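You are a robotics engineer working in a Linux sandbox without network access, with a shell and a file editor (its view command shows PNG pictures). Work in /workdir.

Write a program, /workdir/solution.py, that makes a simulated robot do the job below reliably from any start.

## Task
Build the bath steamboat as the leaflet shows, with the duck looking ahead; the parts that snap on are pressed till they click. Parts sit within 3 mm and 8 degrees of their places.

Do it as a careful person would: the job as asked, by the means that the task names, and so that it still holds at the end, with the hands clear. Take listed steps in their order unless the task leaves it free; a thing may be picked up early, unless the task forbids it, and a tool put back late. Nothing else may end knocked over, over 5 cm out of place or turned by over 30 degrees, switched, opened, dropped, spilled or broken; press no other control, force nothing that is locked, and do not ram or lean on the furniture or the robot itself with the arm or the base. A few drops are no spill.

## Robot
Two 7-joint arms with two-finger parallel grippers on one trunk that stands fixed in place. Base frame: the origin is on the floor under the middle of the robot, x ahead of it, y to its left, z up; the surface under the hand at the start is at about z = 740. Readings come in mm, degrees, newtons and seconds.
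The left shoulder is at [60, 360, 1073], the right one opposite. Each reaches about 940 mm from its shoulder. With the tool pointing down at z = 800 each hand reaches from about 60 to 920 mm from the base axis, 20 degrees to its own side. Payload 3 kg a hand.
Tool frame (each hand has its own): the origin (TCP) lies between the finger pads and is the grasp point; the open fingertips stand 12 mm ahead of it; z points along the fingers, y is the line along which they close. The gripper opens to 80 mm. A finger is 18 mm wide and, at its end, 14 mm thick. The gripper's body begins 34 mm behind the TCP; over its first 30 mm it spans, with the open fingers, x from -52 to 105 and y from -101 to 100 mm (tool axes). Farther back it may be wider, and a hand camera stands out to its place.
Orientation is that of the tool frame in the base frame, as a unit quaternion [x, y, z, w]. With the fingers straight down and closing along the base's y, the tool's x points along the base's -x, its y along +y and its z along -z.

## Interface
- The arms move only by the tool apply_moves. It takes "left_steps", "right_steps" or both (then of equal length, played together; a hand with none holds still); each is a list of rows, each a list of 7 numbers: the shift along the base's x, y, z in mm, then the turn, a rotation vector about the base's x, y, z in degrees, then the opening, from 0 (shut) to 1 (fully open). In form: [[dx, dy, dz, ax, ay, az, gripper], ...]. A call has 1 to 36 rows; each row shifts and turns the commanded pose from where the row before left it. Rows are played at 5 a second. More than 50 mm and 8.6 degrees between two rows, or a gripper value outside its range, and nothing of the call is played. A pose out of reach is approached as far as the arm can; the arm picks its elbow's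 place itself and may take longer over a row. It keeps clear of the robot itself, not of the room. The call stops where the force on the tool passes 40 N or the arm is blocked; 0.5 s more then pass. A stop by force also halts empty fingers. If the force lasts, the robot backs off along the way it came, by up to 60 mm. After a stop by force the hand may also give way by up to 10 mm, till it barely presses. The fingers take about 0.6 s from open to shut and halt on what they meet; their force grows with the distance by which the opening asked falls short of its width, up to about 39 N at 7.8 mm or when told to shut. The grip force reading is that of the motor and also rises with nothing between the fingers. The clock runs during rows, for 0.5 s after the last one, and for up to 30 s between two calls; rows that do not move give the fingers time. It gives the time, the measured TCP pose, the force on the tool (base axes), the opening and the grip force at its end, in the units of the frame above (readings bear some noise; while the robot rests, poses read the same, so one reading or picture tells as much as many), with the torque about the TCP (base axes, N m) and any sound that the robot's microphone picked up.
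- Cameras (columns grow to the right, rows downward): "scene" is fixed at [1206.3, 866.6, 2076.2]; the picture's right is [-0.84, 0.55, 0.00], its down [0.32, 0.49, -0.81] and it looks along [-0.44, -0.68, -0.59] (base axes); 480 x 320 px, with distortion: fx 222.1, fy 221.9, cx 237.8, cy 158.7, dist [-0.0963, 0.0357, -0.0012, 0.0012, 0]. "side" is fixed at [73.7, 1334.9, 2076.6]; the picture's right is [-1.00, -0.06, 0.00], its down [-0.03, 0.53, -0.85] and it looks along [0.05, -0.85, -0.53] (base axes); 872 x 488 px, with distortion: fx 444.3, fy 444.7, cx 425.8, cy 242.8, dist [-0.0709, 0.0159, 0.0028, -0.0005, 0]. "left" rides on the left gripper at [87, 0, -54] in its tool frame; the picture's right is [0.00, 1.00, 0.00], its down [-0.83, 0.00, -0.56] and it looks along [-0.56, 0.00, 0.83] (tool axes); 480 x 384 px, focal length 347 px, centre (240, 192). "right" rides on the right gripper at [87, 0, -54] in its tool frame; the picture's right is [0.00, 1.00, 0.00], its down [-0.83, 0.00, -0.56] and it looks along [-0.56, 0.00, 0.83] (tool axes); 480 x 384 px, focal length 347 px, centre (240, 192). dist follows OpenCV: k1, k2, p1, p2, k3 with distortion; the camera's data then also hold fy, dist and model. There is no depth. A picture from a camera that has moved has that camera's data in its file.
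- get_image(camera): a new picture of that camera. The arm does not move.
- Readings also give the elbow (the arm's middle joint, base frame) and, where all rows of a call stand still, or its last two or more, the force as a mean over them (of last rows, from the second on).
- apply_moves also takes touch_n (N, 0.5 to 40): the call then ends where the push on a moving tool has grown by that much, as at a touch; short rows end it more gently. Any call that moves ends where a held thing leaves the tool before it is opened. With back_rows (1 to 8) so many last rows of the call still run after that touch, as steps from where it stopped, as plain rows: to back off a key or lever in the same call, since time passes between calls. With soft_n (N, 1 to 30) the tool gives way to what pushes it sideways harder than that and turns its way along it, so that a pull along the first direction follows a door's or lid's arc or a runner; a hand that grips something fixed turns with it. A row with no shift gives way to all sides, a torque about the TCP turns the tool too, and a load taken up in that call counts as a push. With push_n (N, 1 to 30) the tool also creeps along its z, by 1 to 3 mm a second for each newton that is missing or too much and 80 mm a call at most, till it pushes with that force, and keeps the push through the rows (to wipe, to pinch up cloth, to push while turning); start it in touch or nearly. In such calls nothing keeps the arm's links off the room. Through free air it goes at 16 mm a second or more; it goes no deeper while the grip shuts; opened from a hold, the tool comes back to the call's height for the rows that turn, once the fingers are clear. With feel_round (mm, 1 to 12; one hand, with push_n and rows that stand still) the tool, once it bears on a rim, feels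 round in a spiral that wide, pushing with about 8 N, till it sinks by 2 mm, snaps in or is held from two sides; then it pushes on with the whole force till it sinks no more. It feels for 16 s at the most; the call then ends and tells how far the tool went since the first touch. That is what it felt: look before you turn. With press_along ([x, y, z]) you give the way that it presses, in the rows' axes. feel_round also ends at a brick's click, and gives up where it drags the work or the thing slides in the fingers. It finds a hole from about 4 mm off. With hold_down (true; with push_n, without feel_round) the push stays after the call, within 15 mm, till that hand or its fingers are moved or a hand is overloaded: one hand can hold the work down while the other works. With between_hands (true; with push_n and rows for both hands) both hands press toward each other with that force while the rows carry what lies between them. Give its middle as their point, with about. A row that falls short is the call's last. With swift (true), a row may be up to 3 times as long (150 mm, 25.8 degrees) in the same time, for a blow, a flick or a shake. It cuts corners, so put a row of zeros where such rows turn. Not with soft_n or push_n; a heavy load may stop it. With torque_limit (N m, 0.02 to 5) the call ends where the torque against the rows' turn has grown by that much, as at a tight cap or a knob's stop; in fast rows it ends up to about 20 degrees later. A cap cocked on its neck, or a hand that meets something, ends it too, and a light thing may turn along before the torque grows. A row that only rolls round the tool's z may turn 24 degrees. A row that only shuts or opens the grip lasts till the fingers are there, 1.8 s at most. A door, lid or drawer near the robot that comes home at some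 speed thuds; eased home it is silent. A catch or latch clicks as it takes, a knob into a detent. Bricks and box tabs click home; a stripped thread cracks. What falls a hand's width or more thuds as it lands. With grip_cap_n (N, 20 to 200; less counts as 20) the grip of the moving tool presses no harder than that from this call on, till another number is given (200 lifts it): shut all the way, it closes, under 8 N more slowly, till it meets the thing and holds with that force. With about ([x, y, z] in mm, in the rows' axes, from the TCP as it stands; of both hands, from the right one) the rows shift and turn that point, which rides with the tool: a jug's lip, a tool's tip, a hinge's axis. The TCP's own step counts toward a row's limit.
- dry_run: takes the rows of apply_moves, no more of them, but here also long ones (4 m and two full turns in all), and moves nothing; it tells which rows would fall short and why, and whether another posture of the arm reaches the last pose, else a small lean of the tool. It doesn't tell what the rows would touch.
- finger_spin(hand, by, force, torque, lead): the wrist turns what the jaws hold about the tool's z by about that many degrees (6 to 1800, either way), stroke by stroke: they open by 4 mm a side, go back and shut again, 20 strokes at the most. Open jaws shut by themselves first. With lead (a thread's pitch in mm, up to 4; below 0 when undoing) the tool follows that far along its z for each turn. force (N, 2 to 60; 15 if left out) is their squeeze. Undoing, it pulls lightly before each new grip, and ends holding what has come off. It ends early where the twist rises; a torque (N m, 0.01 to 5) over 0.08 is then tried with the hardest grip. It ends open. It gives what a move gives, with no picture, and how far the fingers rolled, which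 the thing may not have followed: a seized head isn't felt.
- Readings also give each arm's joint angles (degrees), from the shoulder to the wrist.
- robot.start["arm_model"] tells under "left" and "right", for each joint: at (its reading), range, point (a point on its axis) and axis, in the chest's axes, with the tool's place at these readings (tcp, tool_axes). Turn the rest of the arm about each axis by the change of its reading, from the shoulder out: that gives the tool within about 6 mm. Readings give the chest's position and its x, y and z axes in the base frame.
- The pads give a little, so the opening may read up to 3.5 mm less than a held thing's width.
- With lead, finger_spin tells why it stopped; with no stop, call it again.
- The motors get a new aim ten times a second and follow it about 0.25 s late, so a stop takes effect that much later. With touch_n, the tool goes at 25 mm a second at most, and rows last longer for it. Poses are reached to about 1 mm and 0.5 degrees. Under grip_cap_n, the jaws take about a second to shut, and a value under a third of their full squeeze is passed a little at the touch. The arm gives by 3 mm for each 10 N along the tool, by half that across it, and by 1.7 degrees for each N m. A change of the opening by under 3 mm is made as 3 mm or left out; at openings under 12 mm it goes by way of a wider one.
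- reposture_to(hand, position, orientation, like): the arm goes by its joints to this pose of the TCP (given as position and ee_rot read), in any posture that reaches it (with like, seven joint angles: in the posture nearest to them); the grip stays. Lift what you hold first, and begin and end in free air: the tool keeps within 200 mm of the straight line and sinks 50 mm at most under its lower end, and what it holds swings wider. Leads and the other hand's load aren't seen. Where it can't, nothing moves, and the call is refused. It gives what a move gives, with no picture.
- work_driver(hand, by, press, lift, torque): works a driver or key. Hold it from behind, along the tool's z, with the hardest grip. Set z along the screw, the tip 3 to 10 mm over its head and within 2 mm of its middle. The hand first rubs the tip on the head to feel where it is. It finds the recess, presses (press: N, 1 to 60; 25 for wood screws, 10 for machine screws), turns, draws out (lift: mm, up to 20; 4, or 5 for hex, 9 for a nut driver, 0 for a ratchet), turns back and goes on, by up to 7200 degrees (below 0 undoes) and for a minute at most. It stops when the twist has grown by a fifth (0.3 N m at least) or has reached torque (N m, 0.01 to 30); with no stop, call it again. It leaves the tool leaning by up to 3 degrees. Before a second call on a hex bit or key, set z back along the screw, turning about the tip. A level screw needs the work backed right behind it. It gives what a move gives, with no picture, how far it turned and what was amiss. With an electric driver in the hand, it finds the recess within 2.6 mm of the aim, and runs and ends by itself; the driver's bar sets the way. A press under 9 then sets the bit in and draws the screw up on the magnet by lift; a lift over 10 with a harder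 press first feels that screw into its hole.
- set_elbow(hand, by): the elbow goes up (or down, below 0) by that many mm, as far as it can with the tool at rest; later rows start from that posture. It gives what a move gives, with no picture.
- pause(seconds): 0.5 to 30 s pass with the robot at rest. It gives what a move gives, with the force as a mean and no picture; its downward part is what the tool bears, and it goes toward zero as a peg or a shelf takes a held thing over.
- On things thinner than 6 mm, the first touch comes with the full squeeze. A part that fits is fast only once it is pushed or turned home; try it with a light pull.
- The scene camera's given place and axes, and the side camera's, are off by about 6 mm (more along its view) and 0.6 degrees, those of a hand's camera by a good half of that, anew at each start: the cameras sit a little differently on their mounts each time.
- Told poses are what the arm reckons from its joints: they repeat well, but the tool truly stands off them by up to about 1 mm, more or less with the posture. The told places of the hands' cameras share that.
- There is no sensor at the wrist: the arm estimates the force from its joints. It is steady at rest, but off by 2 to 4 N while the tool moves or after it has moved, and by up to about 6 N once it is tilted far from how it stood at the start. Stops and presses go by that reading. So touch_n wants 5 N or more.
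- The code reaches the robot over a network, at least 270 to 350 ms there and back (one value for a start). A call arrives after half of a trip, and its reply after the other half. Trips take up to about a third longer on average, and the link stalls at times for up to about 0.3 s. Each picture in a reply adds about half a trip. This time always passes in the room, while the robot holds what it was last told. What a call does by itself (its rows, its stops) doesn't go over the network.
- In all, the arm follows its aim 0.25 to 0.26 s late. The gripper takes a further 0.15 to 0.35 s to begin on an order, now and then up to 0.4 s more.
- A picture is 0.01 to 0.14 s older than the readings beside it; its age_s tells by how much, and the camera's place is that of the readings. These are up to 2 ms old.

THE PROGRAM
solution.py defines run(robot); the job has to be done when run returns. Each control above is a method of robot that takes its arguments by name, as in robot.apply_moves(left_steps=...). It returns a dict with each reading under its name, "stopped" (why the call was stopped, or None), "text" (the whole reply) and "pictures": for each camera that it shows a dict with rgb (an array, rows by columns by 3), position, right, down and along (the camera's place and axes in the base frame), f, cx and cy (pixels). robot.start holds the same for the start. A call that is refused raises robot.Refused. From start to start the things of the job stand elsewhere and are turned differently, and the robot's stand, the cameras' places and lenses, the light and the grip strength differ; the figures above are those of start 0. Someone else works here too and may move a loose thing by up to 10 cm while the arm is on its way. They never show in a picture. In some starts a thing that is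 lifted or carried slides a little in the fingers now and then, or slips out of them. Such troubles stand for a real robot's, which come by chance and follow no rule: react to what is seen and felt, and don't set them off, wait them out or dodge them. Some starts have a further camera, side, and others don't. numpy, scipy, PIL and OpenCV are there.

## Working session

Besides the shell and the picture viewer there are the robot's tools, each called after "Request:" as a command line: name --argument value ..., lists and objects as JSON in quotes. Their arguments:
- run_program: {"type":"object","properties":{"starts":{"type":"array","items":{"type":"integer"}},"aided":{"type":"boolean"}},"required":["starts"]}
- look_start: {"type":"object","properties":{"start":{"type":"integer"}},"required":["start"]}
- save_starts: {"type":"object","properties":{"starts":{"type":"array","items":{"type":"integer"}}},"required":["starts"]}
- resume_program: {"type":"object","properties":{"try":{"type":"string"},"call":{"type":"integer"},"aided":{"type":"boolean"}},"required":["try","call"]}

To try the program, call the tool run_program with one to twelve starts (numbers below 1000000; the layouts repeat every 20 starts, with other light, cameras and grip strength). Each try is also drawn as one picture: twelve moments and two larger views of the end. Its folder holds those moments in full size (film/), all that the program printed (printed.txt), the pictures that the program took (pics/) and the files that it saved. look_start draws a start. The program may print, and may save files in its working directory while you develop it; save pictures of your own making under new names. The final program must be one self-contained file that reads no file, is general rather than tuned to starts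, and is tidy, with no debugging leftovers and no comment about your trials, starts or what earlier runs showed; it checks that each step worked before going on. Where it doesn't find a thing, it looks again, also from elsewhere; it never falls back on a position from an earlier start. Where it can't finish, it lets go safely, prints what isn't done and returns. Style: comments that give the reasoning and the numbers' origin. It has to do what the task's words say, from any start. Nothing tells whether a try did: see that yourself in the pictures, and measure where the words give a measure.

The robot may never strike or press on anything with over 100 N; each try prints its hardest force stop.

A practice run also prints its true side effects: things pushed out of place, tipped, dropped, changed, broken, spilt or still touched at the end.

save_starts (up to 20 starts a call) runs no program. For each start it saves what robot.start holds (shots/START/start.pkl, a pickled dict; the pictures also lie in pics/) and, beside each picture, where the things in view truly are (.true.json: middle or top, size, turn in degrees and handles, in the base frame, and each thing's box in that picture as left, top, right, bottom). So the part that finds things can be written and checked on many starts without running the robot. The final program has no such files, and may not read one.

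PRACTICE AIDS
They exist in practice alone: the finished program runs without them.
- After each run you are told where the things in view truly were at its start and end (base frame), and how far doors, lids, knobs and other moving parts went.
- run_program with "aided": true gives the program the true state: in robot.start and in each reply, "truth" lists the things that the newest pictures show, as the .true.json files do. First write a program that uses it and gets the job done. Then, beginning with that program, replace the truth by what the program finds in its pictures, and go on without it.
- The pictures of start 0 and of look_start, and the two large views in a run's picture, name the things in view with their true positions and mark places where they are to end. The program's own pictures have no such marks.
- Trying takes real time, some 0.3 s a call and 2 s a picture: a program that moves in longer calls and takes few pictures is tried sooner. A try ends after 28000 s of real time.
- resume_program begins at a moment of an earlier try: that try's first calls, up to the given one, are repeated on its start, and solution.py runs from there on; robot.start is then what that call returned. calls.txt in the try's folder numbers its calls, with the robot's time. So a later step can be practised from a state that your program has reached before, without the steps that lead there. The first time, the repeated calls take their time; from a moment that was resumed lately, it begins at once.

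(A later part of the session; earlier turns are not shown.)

View /workdir/tmp/v.png

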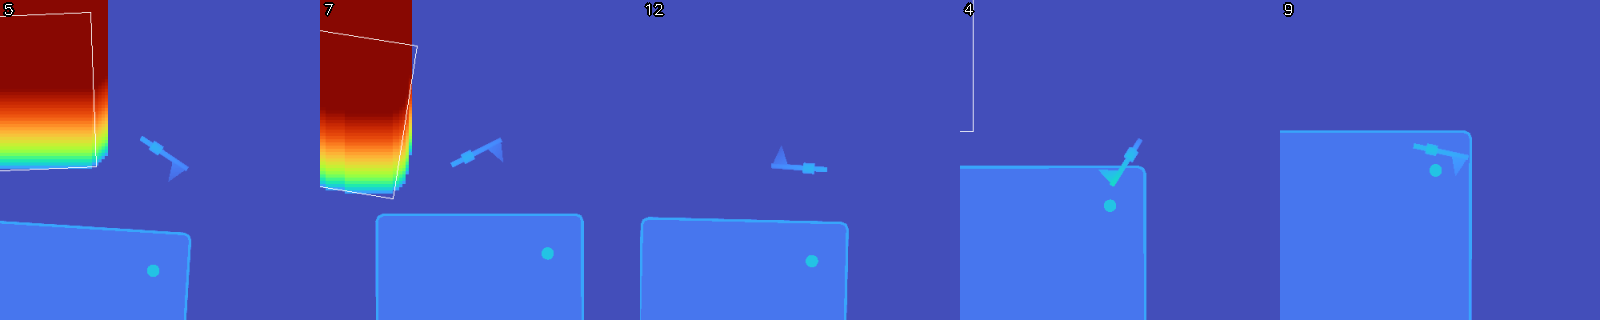

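```bash
cd /workdir && ls -la . src dev && wc -l src/* && cat build.sh
```

```text
.:
total 156
drwxr-xr-x 11 agent agent   4096 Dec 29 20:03 .
drwxr-xr-x 22 root  root    4096 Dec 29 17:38 ..
drwxr-xr-x  2 agent agent   4096 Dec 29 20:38 __pycache__
drwxr-xr-x  3 agent agent   4096 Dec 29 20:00 bak
-rwxr-xr-x  1 agent agent    244 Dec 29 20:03 build.sh
drwxr-xr-x  2 agent agent   4096 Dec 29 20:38 dev
drwxr-xr-x  2 agent agent   4096 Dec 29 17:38 pics
drwxr-xr-x 32 agent agent   4096 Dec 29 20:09 runs
drwxr-xr-x 22 agent agent   4096 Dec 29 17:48 shots
-rw-r--r--  1 agent agent 106201 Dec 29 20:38 solution.py
drwxr-xr-x  2 agent agent   4096 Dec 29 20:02 src
drwxr-xr-x  3 agent agent   4096 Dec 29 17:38 start0
drwxr-xr-x  2 agent agent   4096 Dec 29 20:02 tmp

dev:
total 140
drwxr-xr-x  2 agent agent 4096 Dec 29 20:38 .
drwxr-xr-x 11 agent agent 4096 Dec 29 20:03 ..
-rw-r--r--  1 agent agent 2418 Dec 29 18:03 ba.py
-rw-r--r--  1 agent agent 2217 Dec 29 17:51 base.py
-rw-r--r--  1 agent agent  526 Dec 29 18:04 crop.py
-rw-r--r--  1 agent agent  445 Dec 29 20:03 crops.py
-rw-r--r--  1 agent agent  955 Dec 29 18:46 data.py
-rw-r--r--  1 agent agent 1514 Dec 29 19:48 dbg2.py
-rw-r--r--  1 agent agent 1284 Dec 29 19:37 dbg_plan.py
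-rw-r--r--  1 agent agent 3859 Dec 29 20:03 debug.py
-rw-r--r--  1 agent agent 4139 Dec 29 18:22 dimfit.py
-rw-r--r--  1 agent agent  530 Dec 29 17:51 e1.py
-rw-r--r--  1 agent agent  926 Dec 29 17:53 e2.py
-rw-r--r--  1 agent agent 1462 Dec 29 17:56 e3.py
-rw-r--r--  1 agent agent 2247 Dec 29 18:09 e4.py
-rw-r--r--  1 agent agent 2551 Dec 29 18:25 e5.py
-rw-r--r--  1 agent agent 2113 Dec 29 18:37 e6.py
-rw-r--r--  1 agent agent 1530 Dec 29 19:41 e7.py
-rw-r--r--  1 agent agent  418 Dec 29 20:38 e8.py
-rw-r--r--  1 agent agent  516 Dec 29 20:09 ed.py
-rw-r--r--  1 agent agent 2593 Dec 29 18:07 fit1.py
-rw-r--r--  1 agent agent 2152 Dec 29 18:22 fit2.py
-rw-r--r--  1 agent agent 1165 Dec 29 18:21 o2.py
-rw-r--r--  1 agent agent 2667 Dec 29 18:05 ortho.py
-rw-r--r--  1 agent agent  228 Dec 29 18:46 p1.py
-rw-r--r--  1 agent agent 1656 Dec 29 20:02 per.py
-rw-r--r--  1 agent agent 5417 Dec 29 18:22 pmodels.py
-rw-r--r--  1 agent agent 1412 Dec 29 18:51 stats.py
-rw-r--r--  1 agent agent 1595 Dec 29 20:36 sum.py
-rw-r--r--  1 agent agent 2554 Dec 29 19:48 t_plan.py
-rw-r--r--  1 agent agent 1898 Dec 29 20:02 t_survey.py
-rw-r--r--  1 agent agent 1016 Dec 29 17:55 view.py
-rw-r--r--  1 agent agent 2834 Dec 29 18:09 xarm.py

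src:
total 124
drwxr-xr-x  2 agent agent  4096 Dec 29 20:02 .
drwxr-xr-x 11 agent agent  4096 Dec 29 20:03 ..
-rw-r--r--  1 agent agent  8632 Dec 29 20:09 a_geom.py
-rw-r--r--  1 agent agent 11670 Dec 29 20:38 b_parts.py
-rw-r--r--  1 agent agent 12679 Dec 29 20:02 c_see.py
-rw-r--r--  1 agent agent  7094 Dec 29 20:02 c_seek.py
-rw-r--r--  1 agent agent  6906 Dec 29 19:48 c_table.py
-rw-r--r--  1 agent agent  8620 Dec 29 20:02 d_arm.py
-rw-r--r--  1 agent agent 22448 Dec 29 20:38 e_plan.py
-rw-r--r--  1 agent agent 12060 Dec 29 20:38 f_scene.py
-rw-r--r--  1 agent agent 11815 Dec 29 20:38 g_job.py
   209 src/a_geom.py
   218 src/b_parts.py
   224 src/c_see.py
   118 src/c_seek.py
   124 src/c_table.py
   173 src/d_arm.py
   374 src/e_plan.py
   238 src/f_scene.py
   231 src/g_job.py
  1909 total
#!/bin/sh
# build.sh dev [extra files] | build.sh final
if [ "$1" = final ]; then cat src/*.py | grep -v '^ *log(' > solution.py
else shift; cat src/*.py "$@" dev/debug.py > solution.py; fi
python -m py_compile solution.py && wc -l solution.py
```

```bash
cd /workdir && cat src/a_geom.py src/b_parts.py
```

```text
import collections
import functools
import itertools

import cv2
import numpy as np
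from scipy.spatial import ConvexHull
from scipy.spatial.transform import Rotation

# ======================================================================================
# Poses (4 x 4 matrices, mm and degrees) and shapes made of convex solids
# ======================================================================================

X, Y, Z = np.eye(3)


def unit(v):
    v = np.asarray(v, float)
    return v / np.maximum(np.linalg.norm(v, axis=-1, keepdims=True), 1e-12)


def pose(place=(0, 0, 0), axes=None):
    T = np.eye(4)
    T[:3, 3] = place
    if axes is not None:
        T[:3, :3] = axes
    return T


def shift(x=0.0, y=0.0, z=0.0):
    return pose((x, y, z))


def turn(axis, degrees):
    return pose(axes=Rotation.from_rotvec(unit(axis) * degrees, degrees=True).as_matrix())


def inv(T):
    return pose(-T[:3, :3].T @ T[:3, 3], T[:3, :3].T)


def apply(T, points):
    return np.asarray(points, float) @ T[:3, :3].T + T[:3, 3]


def rotvec(T):
    return Rotation.from_matrix(T[..., :3, :3]).as_rotvec(degrees=True)


def nudge(T, step):
    """T, shifted by step[:3] and turned by the rotation vector step[3:] about its own origin."""
    return pose(T[:3, 3] + step[:3], Rotation.from_rotvec(step[3:], degrees=True).as_matrix() @ T[:3, :3])


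def difference(A, B):
    """The step that nudges B onto A."""
    return np.r_[A[:3, 3] - B[:3, 3], rotvec(A @ inv(B))]


def gap(A, B):
    """How far two poses are apart: (mm, degrees)."""
    step = difference(A, B)
    return np.linalg.norm(step[:3]), np.linalg.norm(step[3:])


def angle_between(a, b):
    return np.degrees(np.arccos(np.clip((unit(a) * unit(b)).sum(-1), -1, 1)))


def heading(v):
    return np.degrees(np.arctan2(v[1], v[0]))


def box(xs, ys, zs):
    return np.array(list(itertools.product(xs, ys, zs)), float)


def prism(outline, zs):
    return np.array([(x, y, z) for z in zs for x, y in outline], float)


def block(half_x, half_y, height, chamfer):
    """A box that stands on the origin, with all its edges chamfered."""
    return np.vstack([box((-half_x + a, half_x - a), (-half_y + b, half_y - b), (c, height - c))
                      for a, b, c in chamfer * (1 - np.eye(3))])


def plate(outline, ys):
    """A prism along y; its outline is given as (x, z)."""
    return prism(outline, ys)[:, [0, 2, 1]]


def oblong(x, half_x, half_y):
    return [(x - half_x, -half_y), (x + half_x, -half_y), (x + half_x, half_y), (x - half_x, half_y)]


def inset(outline, by):
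    """A convex, counter-clockwise outline with each of its sides moved inward."""
    along = unit(np.roll(outline, -1, 0) - np.array(outline))
    inward = along[:, ::-1] * [-1, 1]
    before = np.roll(inward, 1, 0)
    return outline + by * (inward + before) / (1 + (inward * before).sum(1))[:, None]


def walls(colour, outline, thick, zs):
    inner = inset(outline, thick)
    return [(colour, prism([outline[k - 1], outline[k], inner[k], inner[k - 1]], zs)) for k in range(len(outline))]


def lathe(*profile, at=(0, 0), sides=20):
    """A solid of revolution about z through the (radius, z) points of its profile."""
    a = np.arange(sides) * 2 * np.pi / sides
    grow = 1 + (np.pi / sides) ** 2 / 3          # the polygon gets the circle's mean width
    return np.vstack([np.c_[at[0] + r * grow * np.cos(a), at[1] + r * grow * np.sin(a), np.full(sides, z)]
                      for r, z in profile])


def rod(radius, z0, z1, **options):
    return lathe((radius, z0), (radius, z1), **options)


def egg(centre, radii, bands=10):
    up = (np.arange(bands) + 0.5) * np.pi / bands
    ball = lathe(*zip(np.sin(up), np.cos(up)), sides=2 * bands)
    return ball * (1 + (np.pi / 2 / bands) ** 2 / 3) * radii + centre


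class Shape:
    """A rigid thing: convex solids, each given as (colour, corner points).

    The solids numbered in `vague` only stand in for finer detail, so their edges are not used."""
    samples = 500                # about so many points of its edges are looked at in a picture

    def __init__(self, solids, spacing=1.5, vague=()):
        self.colours = [colour for colour, _ in solids]
        self.solids = [np.asarray(points, float) for _, points in solids]
        self.corners = np.vstack(self.solids)
        self.centres = np.array([points.mean(0) for points in self.solids])
        self.splits = np.cumsum([len(points) for points in self.solids])[:-1]
        planes, edges, first = [], [], 0
        for k, points in enumerate(self.solids):
            hull = ConvexHull(points)
            _, some, face_of = np.unique(np.round(hull.equations, 4) + 0.0, axis=0,
                                         return_index=True, return_inverse=True)
            base = sum(map(len, planes))
            planes.append(hull.equations[some])
            for i, neighbours in enumerate(hull.neighbors):
                for corner, j in enumerate(neighbours):
                    if i < j and face_of[i] != face_of[j] and k not in vague:
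                        ends = first + np.delete(hull.simplices[i], corner)
                        edges.append((*ends, base + face_of[i], base + face_of[j], k))
            first += len(points)
        self.plane_start = np.cumsum([0] + [len(p) for p in planes])[:-1]
        self.planes = np.vstack(planes)
        self.middle = (self.corners.min(0) + self.corners.max(0)) / 2
        self.radius = np.linalg.norm(self.corners - self.middle, axis=1).max()
        self._sample_edges(np.array(edges), spacing)

    def _sample_edges(self, edges, spacing):
        a, b = self.corners[edges[:, 0]], self.corners[edges[:, 1]]
        length = np.linalg.norm(b - a, axis=1)
        count = np.maximum(1, np.round(length / spacing)).astype(int)
        which = np.repeat(np.arange(len(edges)), count)
        part = np.concatenate([(np.arange(n) + 0.5) / n for n in count])
        points = a[which] + (b - a)[which] * part[:, None]
        n1, n2 = self.planes[edges[which, 2], :3], self.planes[edges[which, 3], :3]
        solid = edges[which, 4]
        # Where two solids of one colour meet flush, or one is buried in another, no edge shows.
        same = np.equal.outer(self.colours, self.colours)[solid] & (solid[:, None] != np.arange(len(self.solids)))
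        sharp = (n1 * n2).sum(1) < 0.8
        def within(offset): return ((self.depths(points + 0.2 * offset) < 0) & same).any(1)
        flush = sharp & (within(n1 - n2) | within(n2 - n1)) & ~within(n1 + n2)
        keep = ~flush & (self.depths(points).min(1) > -0.25)
        self.edge = dict(point=points, along=unit(b - a)[which], n1=n1, n2=n2, sharp=sharp,
                         length=(length / count)[which])
        self.edge = {key: value[keep] for key, value in self.edge.items()}

    @functools.lru_cache(None)
    def skin(self, spacing):
        """Points all over the surface, about `spacing` apart; corners come first and so are kept."""
        points = [self.corners]
        for solid in self.solids:
            for triangle in solid[ConvexHull(solid).simplices]:
                steps = int(2 * np.ptp(triangle, axis=0).max() / spacing) + 1
                i, j = np.tril_indices(steps + 1)
                points.append(np.c_[j, i - j, steps - i] @ triangle / steps)
        points = np.vstack(points)
        points = points[np.unique(np.round(points / spacing), axis=0, return_index=True)[1]]
        return points[self.depths(points).min(1) > -0.5]

    def depths(self, points):
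        """For each point and solid: about how far the point is outside (below 0: inside)."""
        return np.maximum.reduceat(points @ self.planes[:, :3].T + self.planes[:, 3], self.plane_start, axis=1)

    def hides(self, eye, points, shrink=0.12):
        """Which points have one of the solids between them and the eye (all in the shape's frame)."""
        hidden = np.zeros(len(points), bool)
        rays = points - eye
        t = np.clip(rays @ (self.middle - eye) / (rays * rays).sum(1), 0, 1)
        near = np.linalg.norm(eye + t[:, None] * rays - self.middle, axis=1) < self.radius
        if near.any():
            start = (self.planes[:, :3] @ eye + self.planes[:, 3] + shrink).astype('f')
            rate = (rays[near] @ self.planes[:, :3].T).astype('f')
            rate[rate == 0] = 1e-9
            t = -start / rate
            enter = np.maximum.reduceat(np.where(rate < 0, t, 0), self.plane_start, axis=1)
            leave = np.minimum.reduceat(np.where(rate > 0, t, 1), self.plane_start, axis=1)
            hidden[near] = (np.maximum(enter, 0) < np.minimum(leave, 1)).any(1)
        return hidden
# ======================================================================================
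# The kit. All sizes were measured on the parts. Each part has x toward the bow, z up as
# it sits on the boat, and its origin in the middle of its underside (the wheel: of its axle).
# ======================================================================================

TABLE = 740.0                 # the table top's height, as the task gives it
TRAY_FLOOR = 4.0              # above the table
BOTH = (1, -1)


def dot(radius, T):
    """A hole or a window: a dark spot on a face."""
    return 'black', apply(T, rod(radius, -0.3, 0.05, sides=16))


def bow(stern, shoulder):
    """The outline that hull and deck share."""
    half = [(stern, -40), (shoulder, -40), (shoulder + 39.8, -26)]
    return half + [(shoulder + 64.6, 0)] + [(x, -y) for x, y in half[::-1]]


def hull_solids():
    outline = bow(-76, 54.4)
    solids = [('red', np.vstack([prism(inset(outline, 4), [0]), prism(outline, [6])])),
              *walls('red', outline, 3.1, (6, 34)),
              ('red', box((-14.9, -11.8), (-37, 37), (6, 34))),           # bulkhead
              ('red', prism(oblong(-44, 22.7, 19.6), (6, 12.8))),         # the motor's pocket
              ('red', prism(oblong(29, 28, 13), (6, 10.2)))]              # the ballast's pocket
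    for side in BOTH:
        fork = (30 * side, 37 * side)
        solids += [('red', plate([(-119, 18), (-76, 14), (-76, 27), (-119, 27)], fork)),
                   ('red', plate([(-119, 27), (-109.6, 27), (-109.6, 35), (-113, 40), (-119, 40)], fork)),
                   ('red', plate([(-76, 27), (-102.4, 27), (-102.4, 35), (-99, 40), (-91.5, 40), (-76, 34)], fork)),
                   ('white', box((-71.2, 52.5), (39.7 * side, 40.3 * side), (21.3, 27.7)))]
    return solids


def deck_solids():
    outline = bow(-67, 2.3)
    return [('brown', prism(outline, (5.9, 10))), ('brown', prism(inset(outline, 3.3), (0, 5.9))),
            ('brown', prism(oblong(-28, 31.5, 19.6), (10, 20.9))),
            ('brown', rod(6.9, 10, 20, at=(35, 0))), ('brown', lathe((4, 20), (4, 30), (3, 31), at=(35, 0)))]


def cabin_solids():
    solids = [*walls('white', oblong(0, 35, 23), 3, (0, 26.8)), ('blue', prism(oblong(0, 35, 23), (26.8, 30))),
              ('blue', prism(oblong(18, 10.6, 13.6), (30, 37)))]
    for side in BOTH:
        solids += [('blue', lathe((4.9, 30), (4.9, 40), (3.9, 41), at=(-21, 12 * side)))]
        solids += [dot(4.8, shift(x, 23 * side, 15) @ turn(X, -90 * side)) for x in (-20, 0, 20)]
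    return solids


def motor_solids():
    return [('green', block(19, 16, 24, 0.7)), ('steel', rod(5.8, 24, 36)),
            ('steel', lathe((2.9, 36), (2.9, 45), (2, 46)))]


def wheel_solids():
    solids = [('steel', rod(3, -41, 41, sides=12)), ('orange', rod(23, -20, 20))]       # axle, paddles
    for side in BOTH:
        solids += [('orange', rod(26, 20 * side, 23 * side, sides=32)),
                   ('orange', lathe((7, 23 * side), (7, 26.5 * side), (5, 29 * side)))]
    return solids


def ring_solids():
    around = np.arange(12) * np.pi / 6
    section = np.c_[13 + 5.3 * np.cos(around), np.zeros(12), 5 + 5.15 * np.sin(around)]
    return [('white' if k // 2 % 2 else 'orange', np.vstack([apply(turn(Z, 22.5 * j), section) for j in (k, k + 1)]))
            for k in range(16)]


def duck_solids():
    return [('yellow', rod(12, 0, 12)), ('yellow', egg((-1, 0, 15.4), (18, 13.6, 10.1), 8)),
            ('yellow', egg((7, 0, 29.8), 9.4, 7)), ('blue', rod(6.8, 36.2, 40.6, at=(6.2, 0), sides=14)),
            ('orange', egg((18, 0, 27.8), (5.7, 5.5, 2.1), 5)), dot(4.3, turn(X, 180))]


def winder_solids():
    wing = np.array([(0, 10.9), (7, 11.5), (16.3, 15.8), (17.1, 22.8), (14.7, 26.5), (11, 26.7), (0, 22.7)])
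    return [('yellow', rod(6.9, 0, 10.9)), *[('yellow', plate(wing * [side, 1], (-2.5, 2.5))) for side in BOTH],
            dot(3.2, turn(X, 180))]


def house_solids():
    solids = [('black', prism(oblong(0, 10.5, 13.5), (10, 17.7))),         # the shade inside
              *walls('yellow', oblong(0, 14, 17), 3, (0, 27.7))]
    for side in BOTH:
        solids += [('black', box((-8.8, 8.8), (16.7 * side, 17.2 * side), (13.6, 23.4))),
                   ('black', box((13.7 * side, 14.2 * side), (-12, 12), (13.6, 23.4)))]
    return solids


def roof_solids():
    return [('red', prism(oblong(0, 16.9, 20.9), (6.2, 10))), ('red', prism(oblong(0, 10.6, 13.6), (0, 6.2))),
            ('red', rod(7.9, 10, 23.7)), dot(3.3, shift(z=23.7))]


def stack_solids():
    return [('red', rod(8.6, 0, 34)), ('black', rod(9, 34, 43.8)), dot(5.3, turn(X, 180))]


def mast_solids():
    return [('white', rod(3, 0, 16, sides=14)), ('white', rod(6.4, 16, 29.3)), ('white', rod(3, 29.3, 69.5, sides=14)),
            ('green', plate([(-2, 49.5), (-2, 68), (-26, 59.2)], (-1, 1)))]


def rim_solids(colour):
    outline = [(x * 134.7 - x * 9 * (1 - np.cos(a)), y * 129.7 - y * 9 * (1 - np.sin(a)))
               for x, y in ((1, 1), (-1, 1), (-1, -1), (1, -1)) for a in np.radians([0, 45, 90])[::x * y]]
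    return walls(colour, outline, 2.6, (3, 11.6))


def ballast_solids():
    return [('steel', block(25, 10, 16, 1))]


class Part(Shape):
    """A part of the kit.

    seat: its place in the hull's frame. twins: the turns that leave it as it was. rests: the ways it
    can lie, first the `usual` ones and then those in which a fall may leave it."""

    def __init__(self, name, solids, seat, folds=1, flips=False, usual=(np.eye(4),), tumbles=True, vague=()):
        super().__init__(solids, vague=vague)
        self.name, self.seat, self.round, self.usual = name, seat, folds > 4, len(usual)
        about_middle = [shift(*self.middle * Z) @ turn(X, a) @ shift(*-self.middle * Z) for a in (0, 180)[:1 + flips]]
        self.twins = [turn(Z, 360 * k / folds) @ flip for flip in about_middle for k in range(folds)]
        self.rests = list(usual)
        for rest in [np.eye(4), turn(Y, 90), turn(Y, -90), turn(X, 90), turn(X, -90), turn(X, 180)] * tumbles:
            if all((rest @ twin)[2, :3] @ other[2, :3] < 0.8 for twin in self.twins for other in self.rests):
                self.rests.append(rest)

    def twin_near(self, T, other):
        """Of the poses that look like T, the one that is turned most like the other."""
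        return max((T @ twin for twin in self.twins), key=lambda A: (A[:3, :3] * other[:3, :3]).sum())


ROUND = 24                    # a round part is tried every 15 degrees

HULL = Part('hull', hull_solids(), np.eye(4), tumbles=False)
MOTOR = Part('motor', motor_solids(), shift(-44, 0, 6), folds=2)
BALLAST = Part('ballast', ballast_solids(), shift(29, 0, 6), folds=2, flips=True)
WHEEL = Part('wheel', wheel_solids(), shift(-106, 0, 30) @ turn(X, 90), folds=ROUND, flips=True,
             usual=[turn(X, 90)], tumbles=False, vague=[1])
DECK = Part('deck', deck_solids(), shift(52, 0, 29))
RING = Part('ring', ring_solids(), shift(87, 0, 39), folds=4, tumbles=False)
DUCK = Part('duck', duck_solids(), shift(87, 0, 50), usual=[np.eye(4), turn(X, 100), turn(X, -100)])
WINDER = Part('winder', winder_solids(), shift(-44, 0, 42), folds=2, usual=[np.eye(4), turn(X, 104)])
CABIN = Part('cabin', cabin_solids(), shift(24, 0, 39))
STACKS = [Part('stack', stack_solids(), shift(3, 12 * side, 69), folds=ROUND, usual=[np.eye(4), turn(X, 90)])
          for side in BOTH]
HOUSE = Part('wheelhouse', house_solids(), shift(42, 0, 69), folds=2, vague=[0])
ROOF = Part('roof', roof_solids(), shift(42, 0, 91), folds=2)
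MAST = Part('mast', mast_solids(), shift(42, 0, 99), usual=[np.eye(4), turn(X, 95), turn(X, -95)])


@functools.lru_cache(2)
class Boat(Part):
    """The hull with these parts on it, to be looked for and fitted as one."""
    samples = 1200

    def __init__(self, *parts):
        self.parts = HULL, *parts
        Part.__init__(self, 'boat', [(colour, apply(part.seat, solid)) for part in self.parts
                                     for colour, solid in zip(part.colours, part.solids)], np.eye(4), tumbles=False)

    def _sample_edges(self, *_):
        def seated(part, key):
            values = part.edge[key]
            return values if values.ndim == 1 else values @ part.seat[:3, :3].T + part.seat[:3, 3] * (key == 'point')
        self.edge = {key: np.concatenate([seated(part, key) for part in self.parts]) for key in HULL.edge}


# The trays' rims, each with the peg or socket that it has for a part to stand on.
TRAYS = dict(grey=Shape([*rim_solids('grey'), ('grey', rod(3, 4, 14, at=(-5, -85)))], spacing=4),
             blue=Shape([*rim_solids('blue'), ('blue', rod(7.5, 4, 18.5, at=(85, -85)))], spacing=4))

# The leaflet's steps. Each part goes onto a host, which it overlaps by `depth` mm once it is home.
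Step = collections.namedtuple('Step', 'host depth snaps')
STEPS = {MOTOR: Step(HULL, 7, False), BALLAST: Step(HULL, 4.5, False), WHEEL: Step(HULL, 13, False),
         DECK: Step(HULL, 5.5, True), RING: Step(DECK, 21, False), DUCK: Step(DECK, 10, True),
         WINDER: Step(MOTOR, 10, True), CABIN: Step(DECK, 11, True), **dict.fromkeys(STACKS, Step(CABIN, 11, True)),
         HOUSE: Step(CABIN, 7, True), ROOF: Step(HOUSE, 6, True), MAST: Step(ROOF, 14.7, True)}

# Where the pads can take each part: a point between them, the line they close along (None: any line across z),
# the width there, a cost for second choices, and how far the point is moved toward the hand.
Hold = collections.namedtuple('Hold', 'point across width cost lead', defaults=(0, 0))
HOLDS = {HULL: [Hold((-13.4, 0, 28), X, 3.1)],
         MOTOR: [Hold((0, 0, 20), Y, 32), Hold((0, 0, 20), X, 38, 0.5)],
         BALLAST: [Hold((0, 0, 8), Y, 20, lead=4), Hold((0, 0, 8), X, 50, 1, lead=4), Hold((0, 0, 8), Z, 16, 2, lead=4)],
         WHEEL: [Hold((0, 0, 0), Z, 46, lead=21)],
         DECK: [Hold((-12, 0, 18), Y, 39.2)],
         RING: [Hold((0, 0, 5), None, 36.6)],
         DUCK: [Hold((-1, 0, 15.4), Y, 27.2), Hold((-1, 0, 15.4), X, 36, 0.5), Hold((5, 0, 20.3), Z, 40.6, 1.5)],
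         WINDER: [Hold((0, 0, 20), Y, 5), Hold((0, 0, 20), X, 34.2, 1), Hold((0, 0, 4), None, 13.8, 0.5)],
         CABIN: [Hold((0, 0, 25), Y, 46), Hold((0, 0, 25), X, 70, 2)],
         **dict.fromkeys(STACKS, [Hold((0, 0, 10), None, 17.2, 0.2), Hold((0, 0, 33), None, 17.6),
                                  Hold((0, 0, 21.9), Z, 43.8, 1, lead=5)]),
         HOUSE: [Hold((0, 0, 24), Y, 34), Hold((0, 0, 24), X, 28)],
         ROOF: [Hold((0, 0, 8), X, 33.8), Hold((0, 0, 8), Y, 41.8), Hold((0, 0, 19), None, 15.8, 0.5)],
         MAST: [Hold((0, 0, 21), None, 12.8), Hold((0, 0, 44), Y, 6), Hold((0, 0, 39), None, 6, 1), Hold((0, 0, 5), None, 6, 1)]}


# The gripper in the tool frame, as its cameras show it and within the bounds that the task gives.
def finger_solids(opening, fuller=0.0):
    def section(half_x, inner, outer, z, side):
        return box((-half_x - fuller, half_x + fuller), side * (opening / 2 + np.array([inner - fuller, outer + fuller])), [z])
    return [('black', np.vstack([section(*a, side), section(*b, side)])) for side in BOTH for a, b in (
        [(8.8, 0, 14.5, 12 + fuller), (8.8, 0, 15, -6)], [(9, 6, 15, -6), (10.5, 16, 26, -24)],
        [(11, 10, 26, -24), (11, 10, 26, -36)])]


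PALM = Shape([('white', box((-20, 20), (-101, 101), (-34, -135))), ('black', box((-52, -20), (-18, 18), (-46, -81))),
              ('black', plate([(74, -62), (90, -51), (107, -69), (90, -85), (74, -80)], (-15, 15))),      # camera
              ('black', plate([(20, -95), (78, -66), (84, -80), (20, -112)], (-7, 7))),                   # its stalk
              ('white', rod(46, -105, -220, sides=16))], spacing=50)
```

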